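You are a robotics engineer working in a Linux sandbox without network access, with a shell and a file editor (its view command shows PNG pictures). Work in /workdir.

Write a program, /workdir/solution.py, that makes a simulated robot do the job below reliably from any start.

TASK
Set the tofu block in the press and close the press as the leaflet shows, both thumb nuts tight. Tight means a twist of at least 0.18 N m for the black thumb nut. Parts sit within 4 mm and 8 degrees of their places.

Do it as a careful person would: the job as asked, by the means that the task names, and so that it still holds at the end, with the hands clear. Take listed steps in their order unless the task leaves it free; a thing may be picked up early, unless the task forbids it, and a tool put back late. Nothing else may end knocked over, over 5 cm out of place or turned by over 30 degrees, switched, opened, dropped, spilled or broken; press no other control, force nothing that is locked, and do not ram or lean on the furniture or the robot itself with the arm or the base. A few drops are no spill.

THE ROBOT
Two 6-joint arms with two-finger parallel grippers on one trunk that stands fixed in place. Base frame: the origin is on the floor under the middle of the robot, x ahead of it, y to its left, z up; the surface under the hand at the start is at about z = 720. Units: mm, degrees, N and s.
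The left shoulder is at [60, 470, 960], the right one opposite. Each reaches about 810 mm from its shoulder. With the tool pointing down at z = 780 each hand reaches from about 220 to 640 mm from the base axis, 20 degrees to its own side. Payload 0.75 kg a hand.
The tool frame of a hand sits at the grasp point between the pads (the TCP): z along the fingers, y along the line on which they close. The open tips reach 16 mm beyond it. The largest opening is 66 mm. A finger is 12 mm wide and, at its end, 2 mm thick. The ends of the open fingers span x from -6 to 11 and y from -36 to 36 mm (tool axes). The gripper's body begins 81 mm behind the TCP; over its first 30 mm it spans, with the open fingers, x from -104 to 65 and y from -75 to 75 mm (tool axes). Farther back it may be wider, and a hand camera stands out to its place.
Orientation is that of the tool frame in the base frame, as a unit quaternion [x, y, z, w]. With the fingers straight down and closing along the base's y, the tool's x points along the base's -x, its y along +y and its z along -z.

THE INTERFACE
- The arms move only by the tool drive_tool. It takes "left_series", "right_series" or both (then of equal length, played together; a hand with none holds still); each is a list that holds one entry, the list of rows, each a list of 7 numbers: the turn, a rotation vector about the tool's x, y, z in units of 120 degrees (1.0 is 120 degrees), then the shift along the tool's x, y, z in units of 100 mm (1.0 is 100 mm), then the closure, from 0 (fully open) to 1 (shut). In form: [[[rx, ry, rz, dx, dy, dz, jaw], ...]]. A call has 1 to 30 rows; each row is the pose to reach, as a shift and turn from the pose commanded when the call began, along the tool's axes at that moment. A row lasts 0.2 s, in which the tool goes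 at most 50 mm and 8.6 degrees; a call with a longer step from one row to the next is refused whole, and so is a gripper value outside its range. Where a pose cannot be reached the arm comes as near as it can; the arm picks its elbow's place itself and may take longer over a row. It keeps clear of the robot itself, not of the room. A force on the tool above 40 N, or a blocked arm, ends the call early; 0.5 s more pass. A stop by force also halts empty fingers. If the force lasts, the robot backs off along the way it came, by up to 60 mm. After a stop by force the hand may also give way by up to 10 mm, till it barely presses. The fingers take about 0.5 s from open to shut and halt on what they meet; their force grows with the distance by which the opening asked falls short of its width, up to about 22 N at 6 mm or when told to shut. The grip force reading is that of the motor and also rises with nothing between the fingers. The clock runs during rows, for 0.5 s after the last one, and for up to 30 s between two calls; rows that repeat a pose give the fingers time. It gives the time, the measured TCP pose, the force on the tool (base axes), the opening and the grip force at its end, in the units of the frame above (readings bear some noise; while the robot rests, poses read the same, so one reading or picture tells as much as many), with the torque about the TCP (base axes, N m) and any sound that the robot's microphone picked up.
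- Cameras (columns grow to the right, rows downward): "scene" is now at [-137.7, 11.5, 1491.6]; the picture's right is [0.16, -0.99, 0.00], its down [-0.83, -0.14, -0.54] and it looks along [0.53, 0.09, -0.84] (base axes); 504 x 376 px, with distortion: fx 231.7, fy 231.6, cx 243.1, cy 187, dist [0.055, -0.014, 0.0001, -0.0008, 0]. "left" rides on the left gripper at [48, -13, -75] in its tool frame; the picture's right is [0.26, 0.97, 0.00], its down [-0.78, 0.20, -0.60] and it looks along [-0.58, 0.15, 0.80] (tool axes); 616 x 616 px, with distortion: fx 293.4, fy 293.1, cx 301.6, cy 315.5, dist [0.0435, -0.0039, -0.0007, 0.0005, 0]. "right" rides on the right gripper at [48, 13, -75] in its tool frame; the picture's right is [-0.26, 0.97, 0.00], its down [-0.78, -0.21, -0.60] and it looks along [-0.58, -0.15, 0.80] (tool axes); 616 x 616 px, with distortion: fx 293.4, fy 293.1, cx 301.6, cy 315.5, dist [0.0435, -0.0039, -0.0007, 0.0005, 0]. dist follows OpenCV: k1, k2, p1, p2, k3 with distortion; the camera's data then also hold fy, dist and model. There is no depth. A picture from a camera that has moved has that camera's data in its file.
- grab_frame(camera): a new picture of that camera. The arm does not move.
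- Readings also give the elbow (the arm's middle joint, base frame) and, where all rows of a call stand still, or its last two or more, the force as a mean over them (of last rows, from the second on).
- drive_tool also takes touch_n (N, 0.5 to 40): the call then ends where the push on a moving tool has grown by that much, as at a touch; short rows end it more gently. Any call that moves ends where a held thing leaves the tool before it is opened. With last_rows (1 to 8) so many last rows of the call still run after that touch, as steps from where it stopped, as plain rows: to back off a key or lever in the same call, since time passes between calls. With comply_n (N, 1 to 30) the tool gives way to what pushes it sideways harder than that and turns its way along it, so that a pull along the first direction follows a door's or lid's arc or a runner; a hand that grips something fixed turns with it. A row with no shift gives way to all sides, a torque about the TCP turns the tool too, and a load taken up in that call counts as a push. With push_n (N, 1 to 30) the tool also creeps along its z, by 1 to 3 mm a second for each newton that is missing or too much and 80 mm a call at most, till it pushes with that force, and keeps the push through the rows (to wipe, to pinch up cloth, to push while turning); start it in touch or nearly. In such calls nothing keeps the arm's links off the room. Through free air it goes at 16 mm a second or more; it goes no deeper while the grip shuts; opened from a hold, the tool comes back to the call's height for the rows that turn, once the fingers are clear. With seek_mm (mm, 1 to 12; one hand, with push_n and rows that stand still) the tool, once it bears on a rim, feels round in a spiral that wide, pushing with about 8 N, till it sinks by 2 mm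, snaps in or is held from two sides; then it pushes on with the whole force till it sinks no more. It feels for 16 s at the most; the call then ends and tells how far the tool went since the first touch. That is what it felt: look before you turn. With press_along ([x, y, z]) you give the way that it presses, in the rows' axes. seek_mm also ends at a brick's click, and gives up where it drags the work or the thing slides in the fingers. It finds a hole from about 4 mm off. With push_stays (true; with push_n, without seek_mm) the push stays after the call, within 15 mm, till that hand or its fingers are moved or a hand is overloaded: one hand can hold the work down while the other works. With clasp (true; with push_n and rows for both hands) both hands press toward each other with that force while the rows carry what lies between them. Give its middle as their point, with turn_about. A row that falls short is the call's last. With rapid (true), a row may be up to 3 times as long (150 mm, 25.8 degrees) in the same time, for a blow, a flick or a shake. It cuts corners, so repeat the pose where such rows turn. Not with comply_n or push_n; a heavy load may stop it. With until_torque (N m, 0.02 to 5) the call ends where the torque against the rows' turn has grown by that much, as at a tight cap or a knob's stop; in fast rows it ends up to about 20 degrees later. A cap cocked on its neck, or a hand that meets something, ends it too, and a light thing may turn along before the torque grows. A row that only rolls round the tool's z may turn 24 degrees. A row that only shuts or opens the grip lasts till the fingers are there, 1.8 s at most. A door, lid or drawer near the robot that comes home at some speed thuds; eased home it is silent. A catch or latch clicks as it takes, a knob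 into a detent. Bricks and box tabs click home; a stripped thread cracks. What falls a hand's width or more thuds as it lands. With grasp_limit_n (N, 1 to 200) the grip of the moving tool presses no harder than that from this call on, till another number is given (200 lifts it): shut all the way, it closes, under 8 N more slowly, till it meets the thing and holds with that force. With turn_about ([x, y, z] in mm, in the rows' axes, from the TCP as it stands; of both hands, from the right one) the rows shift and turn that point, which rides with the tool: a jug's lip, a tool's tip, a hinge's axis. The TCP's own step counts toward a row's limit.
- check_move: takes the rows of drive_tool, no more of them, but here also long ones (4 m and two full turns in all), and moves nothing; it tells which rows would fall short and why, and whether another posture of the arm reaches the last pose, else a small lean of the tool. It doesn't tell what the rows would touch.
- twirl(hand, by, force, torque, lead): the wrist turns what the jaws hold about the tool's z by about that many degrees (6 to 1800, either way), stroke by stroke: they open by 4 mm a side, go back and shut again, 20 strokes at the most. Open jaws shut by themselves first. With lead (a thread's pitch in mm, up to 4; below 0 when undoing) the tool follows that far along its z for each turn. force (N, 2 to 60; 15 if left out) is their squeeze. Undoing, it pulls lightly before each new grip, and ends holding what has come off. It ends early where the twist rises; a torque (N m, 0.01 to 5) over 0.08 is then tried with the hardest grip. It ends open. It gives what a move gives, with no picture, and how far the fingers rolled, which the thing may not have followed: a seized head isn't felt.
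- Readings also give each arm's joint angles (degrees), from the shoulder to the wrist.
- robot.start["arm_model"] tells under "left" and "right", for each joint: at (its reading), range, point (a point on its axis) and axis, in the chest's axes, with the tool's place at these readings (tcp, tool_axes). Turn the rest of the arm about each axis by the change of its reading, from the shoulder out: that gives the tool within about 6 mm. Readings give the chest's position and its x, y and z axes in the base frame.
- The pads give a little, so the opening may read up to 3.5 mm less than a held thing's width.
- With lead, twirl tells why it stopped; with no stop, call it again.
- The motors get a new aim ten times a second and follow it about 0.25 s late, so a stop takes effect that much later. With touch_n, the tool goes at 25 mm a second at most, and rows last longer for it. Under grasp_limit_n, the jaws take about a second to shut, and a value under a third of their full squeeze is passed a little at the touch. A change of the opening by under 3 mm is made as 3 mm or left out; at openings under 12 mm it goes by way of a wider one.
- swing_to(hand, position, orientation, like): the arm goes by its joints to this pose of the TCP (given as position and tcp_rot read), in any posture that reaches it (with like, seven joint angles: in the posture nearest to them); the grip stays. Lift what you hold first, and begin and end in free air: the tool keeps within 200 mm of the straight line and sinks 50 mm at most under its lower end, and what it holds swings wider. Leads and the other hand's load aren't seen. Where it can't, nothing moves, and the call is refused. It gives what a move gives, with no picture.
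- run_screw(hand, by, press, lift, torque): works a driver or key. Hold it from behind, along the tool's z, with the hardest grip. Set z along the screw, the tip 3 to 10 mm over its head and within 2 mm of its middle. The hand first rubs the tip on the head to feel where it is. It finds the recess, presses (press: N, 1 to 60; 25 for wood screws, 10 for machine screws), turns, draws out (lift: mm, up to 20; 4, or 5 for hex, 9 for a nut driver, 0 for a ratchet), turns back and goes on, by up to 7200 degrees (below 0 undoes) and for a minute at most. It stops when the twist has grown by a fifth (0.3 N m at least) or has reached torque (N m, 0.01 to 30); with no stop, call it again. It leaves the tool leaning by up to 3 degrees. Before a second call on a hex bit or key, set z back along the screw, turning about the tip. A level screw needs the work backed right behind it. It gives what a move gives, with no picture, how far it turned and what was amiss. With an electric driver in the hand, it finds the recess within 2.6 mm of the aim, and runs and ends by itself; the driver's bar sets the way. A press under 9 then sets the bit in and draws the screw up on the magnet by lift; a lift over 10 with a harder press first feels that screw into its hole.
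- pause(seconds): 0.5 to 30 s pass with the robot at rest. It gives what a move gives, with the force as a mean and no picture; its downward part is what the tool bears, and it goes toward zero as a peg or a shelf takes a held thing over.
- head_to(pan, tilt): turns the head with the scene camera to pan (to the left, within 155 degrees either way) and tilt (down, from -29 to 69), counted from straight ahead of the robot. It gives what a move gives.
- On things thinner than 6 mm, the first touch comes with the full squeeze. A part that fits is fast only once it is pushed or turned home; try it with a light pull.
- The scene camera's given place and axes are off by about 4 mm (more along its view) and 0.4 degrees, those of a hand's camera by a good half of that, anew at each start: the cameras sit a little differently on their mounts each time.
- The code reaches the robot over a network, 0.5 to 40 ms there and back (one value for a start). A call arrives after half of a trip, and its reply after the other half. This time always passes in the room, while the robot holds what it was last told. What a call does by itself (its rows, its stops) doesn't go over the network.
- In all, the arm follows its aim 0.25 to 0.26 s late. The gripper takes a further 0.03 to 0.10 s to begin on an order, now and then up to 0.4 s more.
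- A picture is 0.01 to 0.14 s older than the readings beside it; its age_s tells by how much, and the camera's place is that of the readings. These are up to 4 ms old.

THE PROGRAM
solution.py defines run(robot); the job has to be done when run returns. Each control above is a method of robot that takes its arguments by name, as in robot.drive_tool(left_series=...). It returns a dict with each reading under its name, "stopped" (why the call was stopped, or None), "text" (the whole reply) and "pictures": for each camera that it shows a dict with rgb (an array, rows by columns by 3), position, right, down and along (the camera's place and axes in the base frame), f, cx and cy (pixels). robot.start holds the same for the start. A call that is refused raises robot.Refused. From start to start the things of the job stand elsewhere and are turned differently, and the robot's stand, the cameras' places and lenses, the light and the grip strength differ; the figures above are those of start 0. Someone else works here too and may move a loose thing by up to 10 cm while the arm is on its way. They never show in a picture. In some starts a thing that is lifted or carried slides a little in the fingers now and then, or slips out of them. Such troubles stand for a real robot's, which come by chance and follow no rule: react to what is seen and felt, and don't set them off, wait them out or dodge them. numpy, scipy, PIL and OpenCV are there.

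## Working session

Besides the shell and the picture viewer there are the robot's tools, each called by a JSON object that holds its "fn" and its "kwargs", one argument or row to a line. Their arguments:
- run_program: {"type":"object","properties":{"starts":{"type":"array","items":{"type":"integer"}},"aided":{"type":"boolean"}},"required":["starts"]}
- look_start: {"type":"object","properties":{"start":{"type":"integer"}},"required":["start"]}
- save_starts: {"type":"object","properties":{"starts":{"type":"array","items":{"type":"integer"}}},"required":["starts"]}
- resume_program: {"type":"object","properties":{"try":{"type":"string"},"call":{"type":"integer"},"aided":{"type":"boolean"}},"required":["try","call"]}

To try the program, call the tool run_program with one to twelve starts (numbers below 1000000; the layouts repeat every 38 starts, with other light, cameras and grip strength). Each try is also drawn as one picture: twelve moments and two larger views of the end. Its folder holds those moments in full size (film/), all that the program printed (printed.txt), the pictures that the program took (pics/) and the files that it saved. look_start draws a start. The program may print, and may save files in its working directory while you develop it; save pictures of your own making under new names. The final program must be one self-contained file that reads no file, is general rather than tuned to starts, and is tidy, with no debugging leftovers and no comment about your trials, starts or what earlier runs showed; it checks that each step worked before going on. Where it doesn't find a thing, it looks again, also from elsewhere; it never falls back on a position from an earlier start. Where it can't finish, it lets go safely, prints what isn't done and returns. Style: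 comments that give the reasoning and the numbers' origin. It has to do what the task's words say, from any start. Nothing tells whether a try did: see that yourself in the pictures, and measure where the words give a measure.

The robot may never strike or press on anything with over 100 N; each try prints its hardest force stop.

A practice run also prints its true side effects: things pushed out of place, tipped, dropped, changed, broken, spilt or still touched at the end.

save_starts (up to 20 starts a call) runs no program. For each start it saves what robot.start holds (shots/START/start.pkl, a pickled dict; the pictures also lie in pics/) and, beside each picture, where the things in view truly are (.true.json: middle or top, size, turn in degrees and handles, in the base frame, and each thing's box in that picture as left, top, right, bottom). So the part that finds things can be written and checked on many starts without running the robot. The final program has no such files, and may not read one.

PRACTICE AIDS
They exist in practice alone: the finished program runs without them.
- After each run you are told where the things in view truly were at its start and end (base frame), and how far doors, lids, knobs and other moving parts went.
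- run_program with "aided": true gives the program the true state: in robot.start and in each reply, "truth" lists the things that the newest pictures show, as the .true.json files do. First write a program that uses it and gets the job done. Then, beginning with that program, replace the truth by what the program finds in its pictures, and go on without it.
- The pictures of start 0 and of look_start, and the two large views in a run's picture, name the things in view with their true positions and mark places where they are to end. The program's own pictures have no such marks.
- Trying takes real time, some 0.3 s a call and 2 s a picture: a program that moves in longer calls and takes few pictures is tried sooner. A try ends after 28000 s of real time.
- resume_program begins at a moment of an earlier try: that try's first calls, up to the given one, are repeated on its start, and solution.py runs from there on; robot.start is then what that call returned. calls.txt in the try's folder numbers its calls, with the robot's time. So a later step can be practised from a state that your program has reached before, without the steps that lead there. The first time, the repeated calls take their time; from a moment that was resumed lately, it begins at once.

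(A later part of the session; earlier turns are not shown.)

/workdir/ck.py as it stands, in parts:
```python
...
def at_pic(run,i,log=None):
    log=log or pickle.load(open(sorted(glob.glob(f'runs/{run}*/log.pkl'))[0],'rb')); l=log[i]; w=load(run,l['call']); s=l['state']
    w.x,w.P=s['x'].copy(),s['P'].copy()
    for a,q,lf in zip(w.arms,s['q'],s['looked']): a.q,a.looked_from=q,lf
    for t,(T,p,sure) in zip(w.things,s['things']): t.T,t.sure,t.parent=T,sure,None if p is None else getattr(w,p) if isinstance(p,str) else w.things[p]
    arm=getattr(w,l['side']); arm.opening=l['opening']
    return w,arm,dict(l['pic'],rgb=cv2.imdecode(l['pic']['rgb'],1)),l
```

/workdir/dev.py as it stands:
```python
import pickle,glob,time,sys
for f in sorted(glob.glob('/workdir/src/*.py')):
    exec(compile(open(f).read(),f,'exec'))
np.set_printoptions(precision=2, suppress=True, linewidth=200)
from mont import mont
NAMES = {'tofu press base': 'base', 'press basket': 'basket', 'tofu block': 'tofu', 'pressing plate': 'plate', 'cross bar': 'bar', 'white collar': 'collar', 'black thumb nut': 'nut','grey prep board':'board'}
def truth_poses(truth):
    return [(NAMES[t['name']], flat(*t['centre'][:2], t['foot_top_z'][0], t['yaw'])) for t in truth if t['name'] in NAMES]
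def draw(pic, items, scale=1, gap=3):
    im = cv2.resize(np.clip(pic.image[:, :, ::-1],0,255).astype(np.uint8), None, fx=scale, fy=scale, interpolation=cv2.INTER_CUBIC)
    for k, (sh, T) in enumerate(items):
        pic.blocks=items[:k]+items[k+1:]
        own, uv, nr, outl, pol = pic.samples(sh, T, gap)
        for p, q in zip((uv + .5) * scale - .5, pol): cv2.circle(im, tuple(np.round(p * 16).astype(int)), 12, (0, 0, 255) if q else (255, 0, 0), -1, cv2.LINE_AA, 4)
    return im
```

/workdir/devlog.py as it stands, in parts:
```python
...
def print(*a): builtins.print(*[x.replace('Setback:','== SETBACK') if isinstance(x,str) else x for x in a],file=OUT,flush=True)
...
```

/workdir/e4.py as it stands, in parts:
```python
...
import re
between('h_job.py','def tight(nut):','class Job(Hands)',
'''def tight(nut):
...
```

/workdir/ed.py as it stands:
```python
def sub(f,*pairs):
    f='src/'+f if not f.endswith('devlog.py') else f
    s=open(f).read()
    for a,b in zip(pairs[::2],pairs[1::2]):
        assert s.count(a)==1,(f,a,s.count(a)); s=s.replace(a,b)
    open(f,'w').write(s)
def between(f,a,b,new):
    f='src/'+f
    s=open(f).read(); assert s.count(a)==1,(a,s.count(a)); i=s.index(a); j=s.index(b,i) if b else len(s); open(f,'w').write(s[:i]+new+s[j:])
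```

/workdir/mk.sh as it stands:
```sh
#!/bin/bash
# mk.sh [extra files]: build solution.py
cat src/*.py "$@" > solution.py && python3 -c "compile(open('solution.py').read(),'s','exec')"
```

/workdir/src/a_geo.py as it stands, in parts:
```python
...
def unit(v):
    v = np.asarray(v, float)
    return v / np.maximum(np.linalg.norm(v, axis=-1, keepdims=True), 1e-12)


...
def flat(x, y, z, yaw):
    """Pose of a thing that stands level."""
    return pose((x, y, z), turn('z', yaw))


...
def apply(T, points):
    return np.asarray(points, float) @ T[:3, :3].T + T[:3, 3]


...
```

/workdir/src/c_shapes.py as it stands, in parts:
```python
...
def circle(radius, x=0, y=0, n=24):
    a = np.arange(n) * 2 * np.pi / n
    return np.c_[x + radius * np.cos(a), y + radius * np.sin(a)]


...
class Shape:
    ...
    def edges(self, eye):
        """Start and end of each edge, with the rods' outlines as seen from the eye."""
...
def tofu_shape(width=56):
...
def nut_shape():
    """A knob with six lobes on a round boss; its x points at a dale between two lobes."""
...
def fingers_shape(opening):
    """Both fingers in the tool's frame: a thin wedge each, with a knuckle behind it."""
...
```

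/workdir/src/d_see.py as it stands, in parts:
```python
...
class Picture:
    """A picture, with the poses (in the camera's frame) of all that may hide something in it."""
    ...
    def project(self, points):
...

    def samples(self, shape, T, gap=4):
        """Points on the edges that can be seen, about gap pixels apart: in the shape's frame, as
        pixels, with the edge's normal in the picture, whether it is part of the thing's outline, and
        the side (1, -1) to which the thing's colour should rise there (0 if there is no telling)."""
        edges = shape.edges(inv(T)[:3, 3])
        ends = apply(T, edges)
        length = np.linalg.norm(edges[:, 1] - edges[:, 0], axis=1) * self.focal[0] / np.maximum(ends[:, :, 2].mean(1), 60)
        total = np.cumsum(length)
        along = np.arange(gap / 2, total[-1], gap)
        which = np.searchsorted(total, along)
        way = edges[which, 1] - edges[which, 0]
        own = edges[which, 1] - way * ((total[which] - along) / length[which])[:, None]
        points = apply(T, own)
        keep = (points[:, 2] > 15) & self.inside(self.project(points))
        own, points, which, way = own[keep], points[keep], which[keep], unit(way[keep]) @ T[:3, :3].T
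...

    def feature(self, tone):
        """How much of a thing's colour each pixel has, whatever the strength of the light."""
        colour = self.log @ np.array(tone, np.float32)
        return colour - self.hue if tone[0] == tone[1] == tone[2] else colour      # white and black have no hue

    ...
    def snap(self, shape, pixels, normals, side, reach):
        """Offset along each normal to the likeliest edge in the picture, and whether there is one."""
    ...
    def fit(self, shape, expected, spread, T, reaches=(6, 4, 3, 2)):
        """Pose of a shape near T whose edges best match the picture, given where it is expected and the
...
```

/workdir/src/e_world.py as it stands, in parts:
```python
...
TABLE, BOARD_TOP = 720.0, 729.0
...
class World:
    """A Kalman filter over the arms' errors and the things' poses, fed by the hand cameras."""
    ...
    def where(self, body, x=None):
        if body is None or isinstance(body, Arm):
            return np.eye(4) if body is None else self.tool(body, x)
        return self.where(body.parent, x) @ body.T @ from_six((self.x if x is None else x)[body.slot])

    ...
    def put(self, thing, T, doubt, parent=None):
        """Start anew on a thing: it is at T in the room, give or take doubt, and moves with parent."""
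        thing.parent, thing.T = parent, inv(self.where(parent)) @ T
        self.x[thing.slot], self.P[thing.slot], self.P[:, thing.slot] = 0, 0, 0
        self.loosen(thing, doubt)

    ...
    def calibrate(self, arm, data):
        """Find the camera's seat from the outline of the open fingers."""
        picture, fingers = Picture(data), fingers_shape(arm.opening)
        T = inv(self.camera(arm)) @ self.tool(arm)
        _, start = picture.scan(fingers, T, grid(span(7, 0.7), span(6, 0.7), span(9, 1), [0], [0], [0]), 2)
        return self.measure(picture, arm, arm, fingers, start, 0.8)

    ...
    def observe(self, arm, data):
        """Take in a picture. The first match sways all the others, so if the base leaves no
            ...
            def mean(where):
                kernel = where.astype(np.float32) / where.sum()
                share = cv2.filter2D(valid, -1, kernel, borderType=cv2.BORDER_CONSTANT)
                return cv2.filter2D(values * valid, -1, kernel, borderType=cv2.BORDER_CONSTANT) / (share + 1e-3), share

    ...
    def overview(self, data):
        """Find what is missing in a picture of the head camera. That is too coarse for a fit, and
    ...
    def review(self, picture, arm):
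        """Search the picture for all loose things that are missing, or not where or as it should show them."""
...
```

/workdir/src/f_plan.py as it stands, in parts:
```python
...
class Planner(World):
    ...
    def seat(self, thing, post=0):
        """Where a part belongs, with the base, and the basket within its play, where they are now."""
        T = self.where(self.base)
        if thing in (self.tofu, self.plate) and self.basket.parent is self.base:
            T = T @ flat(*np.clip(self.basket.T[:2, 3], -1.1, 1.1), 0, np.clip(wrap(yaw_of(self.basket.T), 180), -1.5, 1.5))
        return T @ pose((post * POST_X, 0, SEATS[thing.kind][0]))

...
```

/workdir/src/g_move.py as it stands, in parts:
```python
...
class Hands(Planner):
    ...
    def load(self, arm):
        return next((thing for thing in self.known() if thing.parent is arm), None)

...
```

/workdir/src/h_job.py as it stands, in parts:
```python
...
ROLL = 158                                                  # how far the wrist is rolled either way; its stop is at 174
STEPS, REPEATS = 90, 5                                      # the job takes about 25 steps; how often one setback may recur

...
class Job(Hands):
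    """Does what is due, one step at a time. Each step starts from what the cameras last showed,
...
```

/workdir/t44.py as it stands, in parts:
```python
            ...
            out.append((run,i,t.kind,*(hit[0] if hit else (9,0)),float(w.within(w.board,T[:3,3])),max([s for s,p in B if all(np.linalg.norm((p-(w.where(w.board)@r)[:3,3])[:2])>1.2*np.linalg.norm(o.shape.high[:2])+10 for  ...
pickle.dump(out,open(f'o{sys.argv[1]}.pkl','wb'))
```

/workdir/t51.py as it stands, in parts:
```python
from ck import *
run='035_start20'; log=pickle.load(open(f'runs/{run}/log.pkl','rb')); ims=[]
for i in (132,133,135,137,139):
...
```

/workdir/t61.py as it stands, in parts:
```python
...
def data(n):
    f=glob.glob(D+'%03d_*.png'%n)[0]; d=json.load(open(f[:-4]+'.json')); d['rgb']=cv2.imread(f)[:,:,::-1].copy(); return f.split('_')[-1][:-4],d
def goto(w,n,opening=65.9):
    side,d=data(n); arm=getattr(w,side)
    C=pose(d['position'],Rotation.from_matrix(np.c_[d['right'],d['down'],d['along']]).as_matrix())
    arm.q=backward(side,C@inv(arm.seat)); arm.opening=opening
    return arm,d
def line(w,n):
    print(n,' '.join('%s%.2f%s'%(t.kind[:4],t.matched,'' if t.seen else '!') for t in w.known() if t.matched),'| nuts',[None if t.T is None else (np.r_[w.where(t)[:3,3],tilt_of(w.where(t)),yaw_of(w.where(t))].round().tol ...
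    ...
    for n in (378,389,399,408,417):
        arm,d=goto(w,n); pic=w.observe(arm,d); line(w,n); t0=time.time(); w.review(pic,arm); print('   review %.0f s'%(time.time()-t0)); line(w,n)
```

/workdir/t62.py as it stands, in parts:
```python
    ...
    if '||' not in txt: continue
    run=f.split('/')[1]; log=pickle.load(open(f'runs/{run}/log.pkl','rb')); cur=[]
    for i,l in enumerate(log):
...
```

View /workdir/v/a.png

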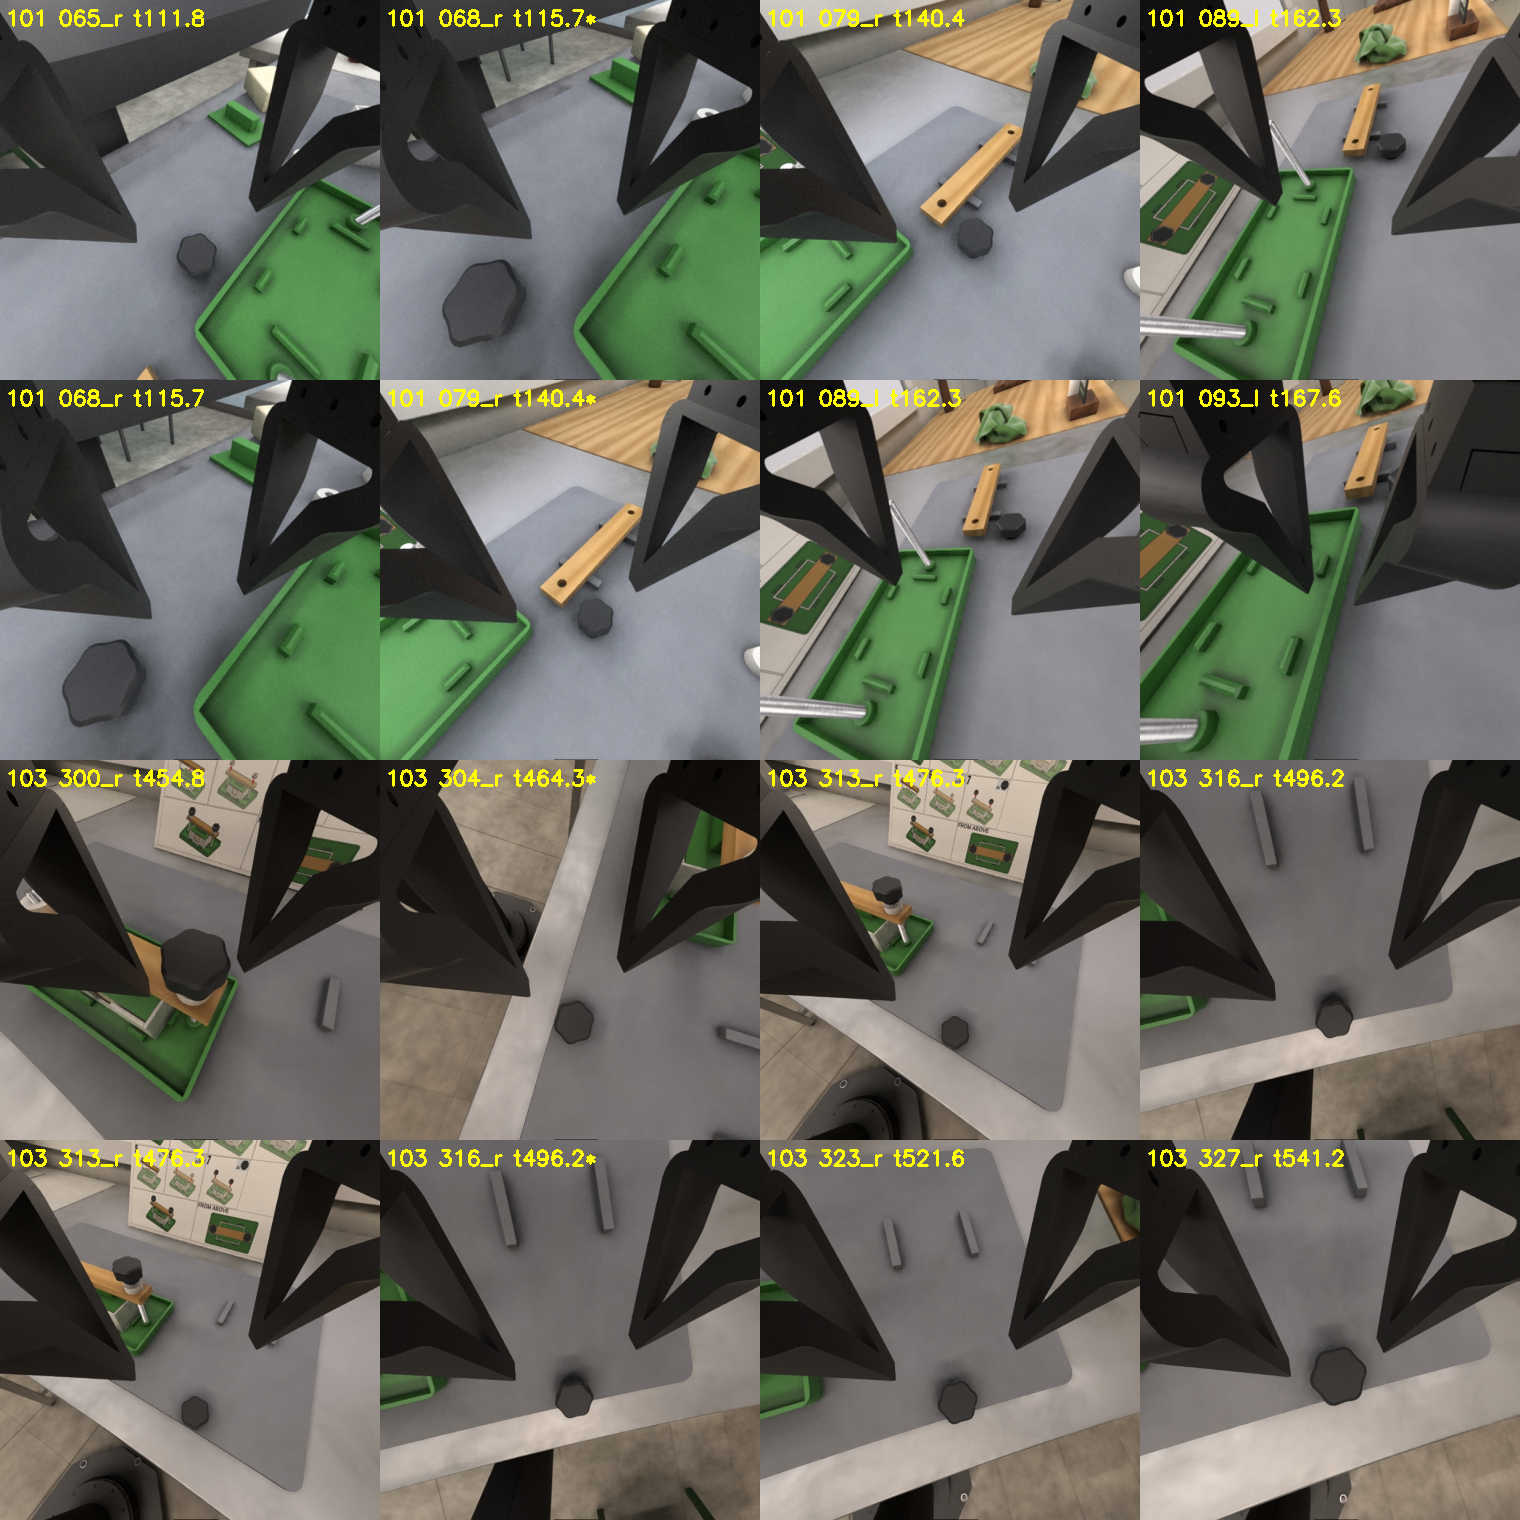

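{"fn": "save_starts", "kwargs": {
  "starts": [103]
}}

```text
shots/103: start.pkl, pics/000_scene.true.json, pics/000_right.true.json, pics/000_left.true.json
```

```bash
cd /workdir; export OMP_NUM_THREADS=1 OPENBLAS_NUM_THREADS=1; ls runs/040_start103/pics/*.png | xargs -n1 basename | tr '\n' ' ' | sed 's/.png//g; s/_left/l/g; s/_right/r/g'
```

```text
000l 000r 000_scene 004_scene 007l 009l 010l 013l 015l 018l 022r 023r 025r 028r 030r 033r 037r 040r 045r 048r 050r 053r 055r 057r 060r 064r 068l 072l 085l 088l 091l 096l 098l 100l 103l 105l 107l 110l 112l 117l 119l 122l 126l 129l 131l 133l 136l 138l 140l 143l 145l 150l 153r 157r 161r 163r 165r 168r 170r 172r 174r 176r 181r 183r 186r 191r 193r 195r 197r 199r 201r 203r 206r 208r 212r 216r 219r 223r 225r 227r 229r 232r 234r 236r 238r 242r 248l 251l 255l 257l 261l 263l 265l 267l 271l 275r 278r 282r 284r 286r 288r 290r 292r 295r 300r 304r 313r 316r 323r 327r 331r 334r 336r 338r 340r 342r 345r 349r 355l 358l 362l 364l 366l 369l 374l 379r 389r 397r 406r 415r 423r 431r 437l 446l 454l 464l 473l 483l 508l 545l 556l 561r 581r 595r 603r 610_scene 613r 626r 631l 644l 649_scene 652r 667r 672l 685l 690_scene 
```

```bash
cd /workdir; export OMP_NUM_THREADS=1 OPENBLAS_NUM_THREADS=1; cat > t63.py <<'EOF'
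"""replay of runs/040_start103"""
__name__='x'; exec(open('t61.py').read())
D='runs/040_start103/pics/'
class F: start=pickle.load(open('shots/103/start.pkl','rb'))
w=Job(F); w.overview(data(4)[1])
for ns in ((7,9,10,13,15,18),(22,23,25,28,30,33)):
    for c in ns[:2]:
        if w.calibrate(*goto(w,c)): break
    for n in ns[1:]:
        arm,d=goto(w,n); w.review(w.observe(arm,d),arm); line(w,n)
w.put(w.base,flat(446,27,BOARD_TOP,-90),[5,5,.1,.03,.03,3])
for t,p in ((w.basket,0),(w.tofu,0),(w.plate,0),(w.bar,0),(w.collars[0],1),(w.collars[1],-1)):
    w.put(t,w.seat(t,p),[1]*6,w.base); t.post=p; t.sure=True
b,a=sorted(w.nuts,key=lambda t:w.where(t)[1,3])
w.put(b,w.where(w.base)@flat(76,0,104,0),[.3,.3,1,.3,.3,20],w.base); b.post=1
if len(sys.argv)>1: World.dissent=lambda *a:0
for n,o in ((300,51),(304,65.9),(313,65.9),(316,65.9),(323,65.9),(327,51)):
    if n==313: a.tumbled=True
    arm,d=goto(w,n,o); pic=w.observe(arm,d); line(w,n); t0=time.time(); w.review(pic,arm); print('   review %.0f s'%(time.time()-t0)); line(w,n)
EOF
python3 t63.py > n1.txt 2>&1 & python3 t63.py old > n2.txt 2>&1; wait; tail -19 n1.txt; echo OLD; tail -12 n2.txt
```

```text
33 boar0.95 bar1.00 plat0.98 nut0.93 nut0.81 coll0.74 | nuts [([470.0, -365.0, 720.0, 0.0, 11.0], True), ([356.0, -189.0, 729.0, 0.0, 0.0], True)]
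300 base0.95 boar0.96 bar0.75 plat0.76 bask0.95 nut0.90 coll0.99 | nuts [([445.0, -45.0, 834.0, 0.0, -111.0], True), ([358.0, -187.0, 729.0, 0.0, 0.0], True)]
   review 0 s
300 base0.95 boar0.96 bar0.75 plat0.76 bask0.95 nut0.90 coll0.99 | nuts [([445.0, -45.0, 834.0, 0.0, -111.0], True), ([358.0, -187.0, 729.0, 0.0, 0.0], True)]
304 base0.12! boar1.00 nut0.59 | nuts [([445.0, -45.0, 834.0, 0.0, -111.0], True), ([359.0, -187.0, 729.0, 0.0, 1.0], True)]
   review 0 s
304 base0.12! boar1.00 nut0.59 | nuts [([445.0, -45.0, 834.0, 0.0, -111.0], True), ([359.0, -187.0, 729.0, 0.0, 1.0], True)]
313 base0.98 boar0.89 bar0.91 nut0.89 nut0.77 coll0.88 | nuts [([446.0, -45.0, 834.0, 0.0, -111.0], True), ([360.0, -187.0, 729.0, 0.0, 1.0], True)]
   review 15 s
313 base0.98 boar0.89 bar0.91 nut0.89 nut0.77 coll0.88 | nuts [([446.0, -45.0, 834.0, 0.0, -111.0], True), ([360.0, -187.0, 729.0, 0.0, 1.0], True)]
316 base1.00 boar0.96 nut0.83 | nuts [([446.0, -45.0, 834.0, 0.0, -111.0], True), ([360.0, -187.0, 729.0, 0.0, 1.0], True)]
   review 0 s
316 base1.00 boar0.96 nut0.83 | nuts [([446.0, -45.0, 834.0, 0.0, -111.0], True), ([360.0, -187.0, 729.0, 0.0, 1.0], True)]
323 base0.98 boar0.89 nut0.77 | nuts [([446.0, -44.0, 834.0, 0.0, -111.0], True), ([360.0, -187.0, 729.0, 0.0, 1.0], True)]
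   review 18 s
323 base0.98 boar0.89 nut0.77 | nuts [([446.0, -44.0, 834.0, 0.0, -111.0], True), ([360.0, -187.0, 729.0, 0.0, 1.0], True)]
327 boar0.98 nut0.74 | nuts [([446.0, -44.0, 834.0, 0.0, -111.0], True), ([360.0, -187.0, 729.0, 0.0, 1.0], True)]
   review 19 s
327 boar0.98 nut0.74 | nuts [([446.0, -44.0, 834.0, 0.0, -111.0], True), ([360.0, -187.0, 729.0, 0.0, 1.0], True)]
OLD
313 base0.98 boar0.89 bar0.91 nut0.89 nut0.77 coll0.88 | nuts [([446.0, -45.0, 834.0, 0.0, -111.0], True), ([360.0, -187.0, 729.0, 0.0, 1.0], True)]
   review 13 s
313 base0.98 boar0.89 bar0.91 nut0.89 nut0.77 coll0.88 | nuts [([446.0, -45.0, 834.0, 0.0, -111.0], True), ([360.0, -187.0, 729.0, 0.0, 1.0], True)]
316 base1.00 boar0.96 nut0.83 | nuts [([446.0, -45.0, 834.0, 0.0, -111.0], True), ([360.0, -187.0, 729.0, 0.0, 1.0], True)]
   review 0 s
316 base1.00 boar0.96 nut0.83 | nuts [([446.0, -45.0, 834.0, 0.0, -111.0], True), ([360.0, -187.0, 729.0, 0.0, 1.0], True)]
323 base0.98 boar0.89 nut0.77 | nuts [([446.0, -44.0, 834.0, 0.0, -111.0], True), ([360.0, -187.0, 729.0, 0.0, 1.0], True)]
   review 19 s
323 base0.98 boar0.89 nut0.77 | nuts [([446.0, -44.0, 834.0, 0.0, -111.0], True), ([360.0, -187.0, 729.0, 0.0, 1.0], True)]
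327 boar0.98 nut0.74 | nuts [([446.0, -44.0, 834.0, 0.0, -111.0], True), ([360.0, -187.0, 729.0, 0.0, 1.0], True)]
   review 18 s
327 boar0.98 nut0.74 | nuts [([446.0, -44.0, 834.0, 0.0, -111.0], True), ([360.0, -187.0, 729.0, 0.0, 1.0], True)]
```

```bash
cd /workdir; export OMP_NUM_THREADS=1 OPENBLAS_NUM_THREADS=1; cat > t64.py <<'EOF'
"""which edge points of a nut match"""
from ck import *
def tile(data,T,label,blocks=()):
    pic=Picture(data); sh=nut_shape(); pic.blocks=list(blocks)
    r=pic.fit(sh,T,np.diag([1,1,1,.3,.3,2])**2.,T,(3,2)); T=r[0]
    own,px,nr,outl,side=pic.samples(sh,T,3); off,found=pic.snap(sh,px,nr,side,2); good=found&(np.abs(off)<0.7+0.2*pic.focal[0]/apply(T,own)[:,2])
    c=pic.project(apply(T,(0,0,14))); h=int(26*pic.focal[0]/np.linalg.norm(T[:3,3])*1.25); x0,y0=int(c[0])-h,int(c[1])-h; sc=520/(2*h)
    im=cv2.resize(np.clip((pic.image[max(y0,0):y0+2*h,max(x0,0):x0+2*h,::-1]/255)**0.6*300,0,255).astype(np.uint8),(520,520),interpolation=cv2.INTER_CUBIC); raw=im.copy()
    for p,n,o,f,g,ou in zip(px,nr,off,found,good,outl):
        q=((p-[x0,y0]+.5)*sc).astype(int); cv2.circle(im,tuple(q),3 if ou else 1,(0,200,0) if g else (0,165,255) if f else (0,0,255),-1)
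        if f and ou: cv2.line(im,tuple(q),tuple((q+n*o*sc).astype(int)),(255,0,0),1)
    cv2.putText(im,'%s %.2f o%.2f'%(label,r[2],good[outl].mean()),(5,20),0,0.6,(0,0,0),2); return np.vstack([raw,im])
ims=[]
for run,i in (('041_start101',18),('035_start20',133),('041_start104',132)):
    log=pickle.load(open(f'runs/{run}/log.pkl','rb')); l=log[i]
    T=min((T for k,T in l['poses'] if k=='nut'),key=lambda T:np.linalg.norm(T[:3,3]))
    ims.append(tile(dict(l['pic'],rgb=cv2.imdecode(l['pic']['rgb'],1)),T,run,[(fingers_shape(l['opening']),l['tool'])]))
cv2.imwrite('v/a.png',np.hstack(ims))
EOF
python3 t64.py
```

```text
Traceback (most recent call last):
  File "/workdir/t64.py", line 17, in <module>
    ims.append(tile(dict(l['pic'],rgb=cv2.imdecode(l['pic']['rgb'],1)),T,run,[(fingers_shape(l['opening']),l['tool'])]))
               ~~~~^^^^^^^^^^^^^^^^^^^^^^^^^^^^^^^^^^^^^^^^^^^^^^^^^^^^^^^^^^^^^^^^^^^^^^^^^^^^^^^^^^^^^^^^^^^^^^^^^^^^
  File "/workdir/t64.py", line 5, in tile
    r=pic.fit(sh,T,np.diag([1,1,1,.3,.3,2])**2.,T,(3,2)); T=r[0]
                                                            ~^^^
TypeError: 'NoneType' object is not subscriptable
```

View /workdir/v/a.png

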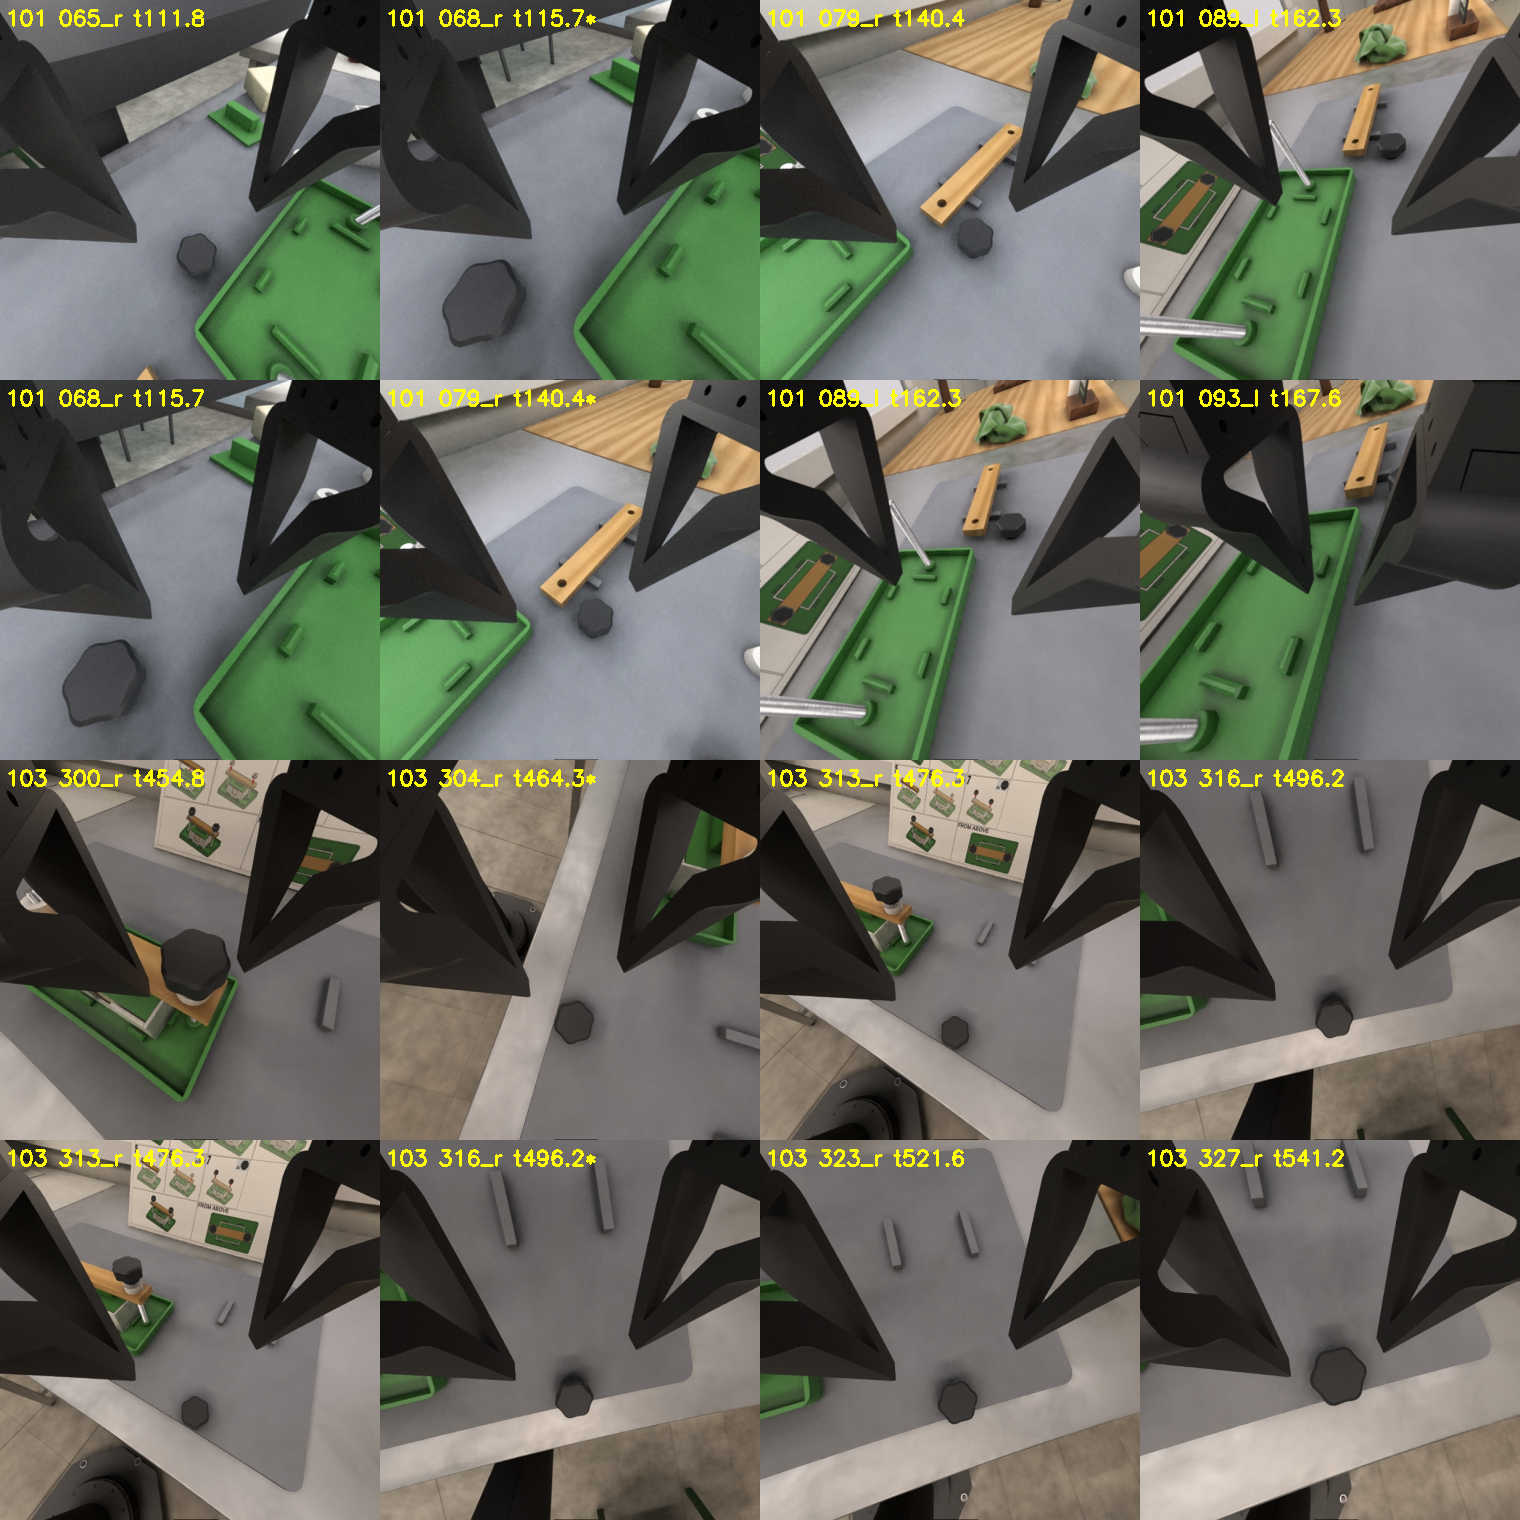

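```bash
cd /workdir; export OMP_NUM_THREADS=1 OPENBLAS_NUM_THREADS=1; sed -i "s/key=lambda T:np.linalg.norm(T\[:3,3\]))/key=lambda T:-unit(T[:3,3])[2])/" t64.py; python3 t64.py
```

```text
(no output)
```

View /workdir/v/a.png

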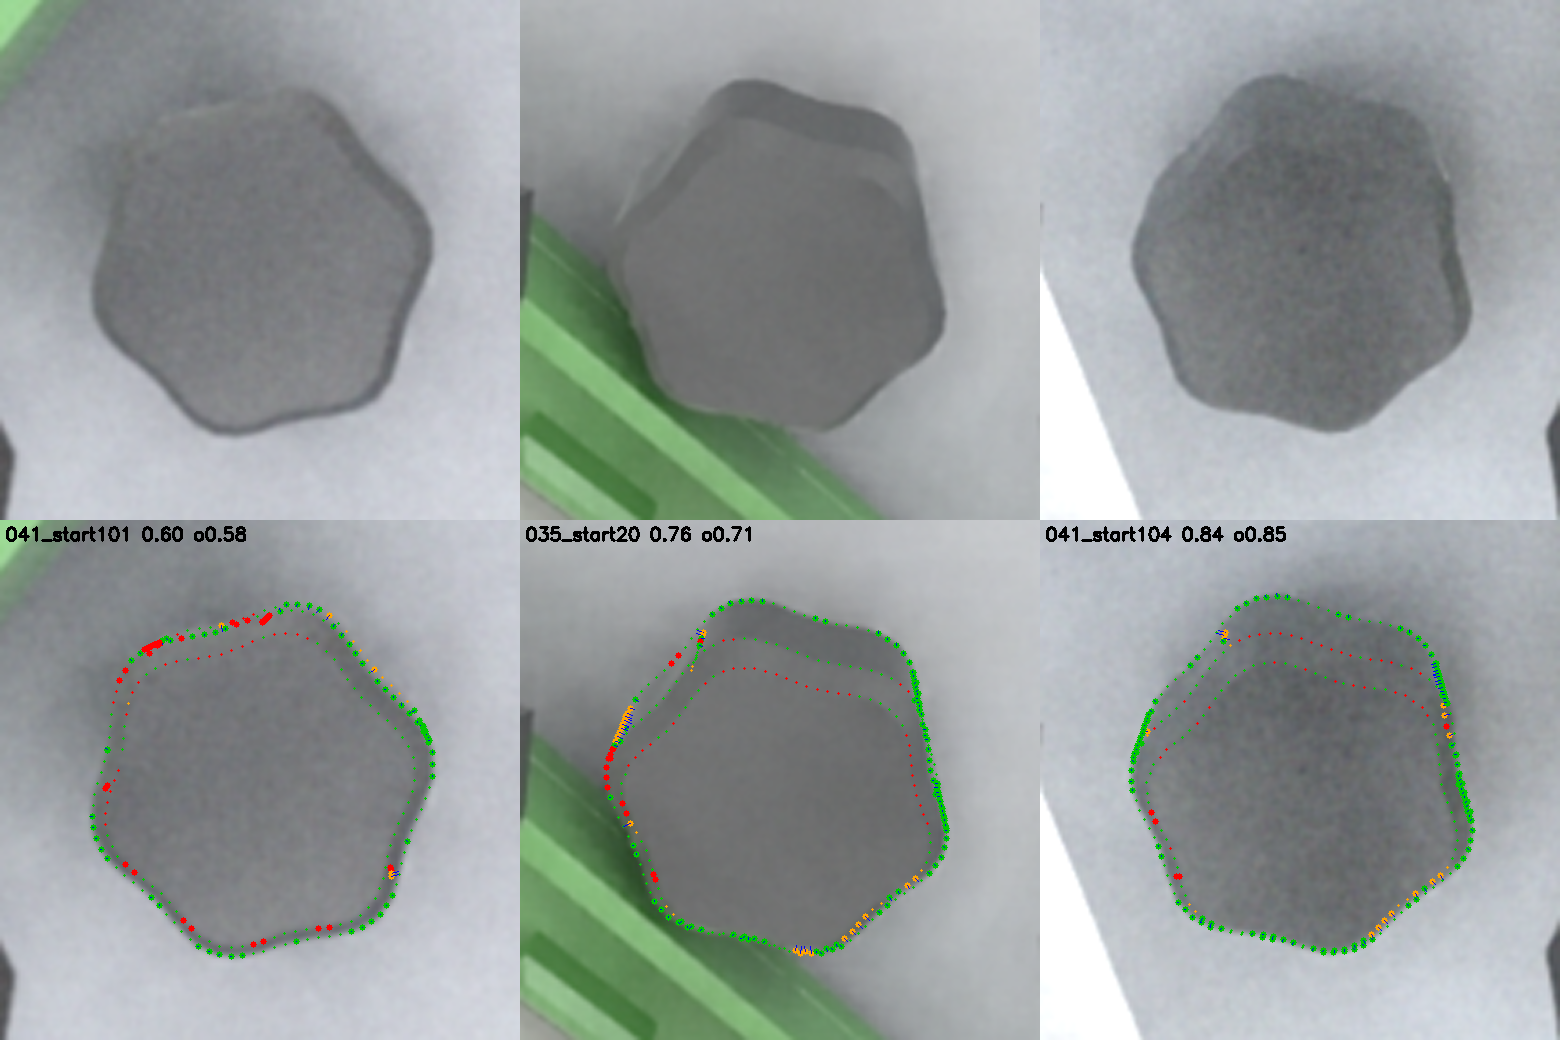

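```bash
cd /workdir; export OMP_NUM_THREADS=1 OPENBLAS_NUM_THREADS=1; cat > t65.py <<'EOF'
"""sample spacing by foreshortened length: effect on matches and on the accuracy of held parts"""
from ck import *
import inspect,textwrap
src=open('src/d_see.py').read()
a=src.index('    def samples('); b=src.index('    def feature(')
code=textwrap.dedent(src[a:b])
old="length = np.linalg.norm(edges[:, 1] - edges[:, 0], axis=1) * self.focal[0]"
assert old in code
new=code.replace(old,"length = (np.linalg.norm(np.cross(ends[:, 1] - ends[:, 0], unit(ends.mean(1))), axis=1) + 1e-6) * self.focal[0]")
exec(new); S={'old':Picture.samples,'new':samples}
out=[]
runs=[r.split('/')[1] for r in sorted(glob.glob('runs/038*')+glob.glob('runs/041*'))]
for run in runs[int(sys.argv[1])::2]:
    log=pickle.load(open(f'runs/{run}/log.pkl','rb'))
    for i in range(10,len(log),2):
        rec={}
        for m,f in S.items():
            Picture.samples=f
            w,arm,data,l=at_pic(run,i,log)
            if w.tofu.parent is arm: w.tofu.shape=tofu_shape(min(56,arm.opening+1))
            w.observe(arm,data)
            rec[m]=[(t.kind,t.matched,t.seen,None if t.T is None else w.where(t),t.parent is arm) for t in w.things]
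        out.append((run,i,rec,l['truth']))
    pickle.dump(out,open(f'o{sys.argv[1]}.pkl','wb'))
EOF
timeout 570 python3 t65.py 0 > n1.txt 2>&1 & timeout 570 python3 t65.py 1 > n2.txt 2>&1; wait; cat n1.txt n2.txt; cat > t66.py <<'EOF'
from dev import *
import collections
o=pickle.load(open('o0.pkl','rb'))+pickle.load(open('o1.pkl','rb')); print(len(o))
S=collections.defaultdict(list); E=collections.defaultdict(list)
for run,i,rec,truth in o:
    for a,b in zip(rec['old'],rec['new']):
        if a[2] or b[2]: S[a[0]].append((a[1],b[1],a[2],b[2],np.linalg.norm((a[3]-b[3])[:3,3])))
for k,v in S.items():
    v=np.array(v,float); print('%-7s n %d lost %d gained %d | old %s new %s | moved %s'%(k,len(v),(v[:,2]>v[:,3]).sum(),(v[:,3]>v[:,2]).sum(),np.percentile(v[:,0],[2,10,50]),np.percentile(v[:,1],[2,10,50]),np.percentile(v[:,4],[50,95,100])))
EOF
python3 t66.py
```

```text
319
board   n 251 lost 7 gained 3 | old [0.64 0.69 0.92] new [0.61 0.68 0.92] | moved [0.01 0.09 0.73]
plate   n 202 lost 11 gained 6 | old [0.62 0.68 0.91] new [0.01 0.65 0.93] | moved [0.03 0.69 8.51]
tofu    n 52 lost 2 gained 0 | old [0.81 0.85 0.94] new [0.11 0.84 0.92] | moved [0.03 0.27 0.82]
basket  n 248 lost 2 gained 0 | old [0.75 0.86 0.96] new [0.67 0.86 0.96] | moved [0.03 0.19 8.19]
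collar  n 204 lost 7 gained 0 | old [0.71 0.81 0.96] new [0.   0.78 0.96] | moved [0.02 0.11 7.54]
base    n 277 lost 7 gained 2 | old [0.66 0.85 0.98] new [0.61 0.82 0.98] | moved [0.02 0.16 7.35]
nut     n 248 lost 12 gained 0 | old [0.68 0.8  0.88] new [0.   0.76 0.88] | moved [0.02 0.28 6.91]
bar     n 227 lost 2 gained 0 | old [0.73 0.79 0.95] new [0.74 0.79 0.95] | moved [0.03 0.22 8.01]
```

```bash
cd /workdir; python3 - <<'EOF'
from ed import *
sub('h_job.py',"STEPS, REPEATS = 90, 5 ","STEPS, REPEATS = 90, 7 ")
EOF
./mk.sh; cp solution.py final_a.py; grep -c "truth\|pickle" solution.py; grep -n "views" solution.py; tail -32 solution.py
```

```text
0
786:        self.views = []                                     # the pictures that have shown it so since it tumbled
1042:        for picture, blocks, view, matched in thing.views:
1176:                thing.post, thing.views = thing.post if thing.parent else None, []
1193:            thing.views = thing.views[-3:] if thing.sure else []
1200:                thing.views.append((picture, picture.blocks, inv(self.camera(arm)), thing.matched))
1618:        arm.lost, thing.width, thing.views = False, width, []
            arm.grip(66)
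        self.jostle()


def run(robot):
    job, setbacks, troubled = Job(robot), Counter(), False
    mishaps = (Setback, robot.Refused, ValueError)          # the last: a view too poor to reckon with
    for _ in range(STEPS):
        try:
            if troubled:
                job.free_hands()
            troubled = False
            if job.step() is False:
                break
        except mishaps as setback:
            print('Setback: %s.' % setback)
            setbacks[str(setback), len(job.undone())] += 2 if 'nowhere' in str(setback) else 1      # a whole search is thorough
            troubled = True
            if max(setbacks.values()) >= REPEATS:
                break
    for _ in range(2):                                      # after giving up, let go of everything
        if troubled:
            with suppress(*mishaps):
                job.free_hands()
                troubled = False
    for arm in job.arms:
        with suppress(*mishaps):
            job.park(arm)
    if job.undone():
        print('Not done: %s.' % '; '.join(job.undone()))
    else:
        print('The press is closed. The nuts were tightened to %.2f and %.2f N m.' % tuple(max(nut.twists[-8:]) for nut in job.nuts))
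```

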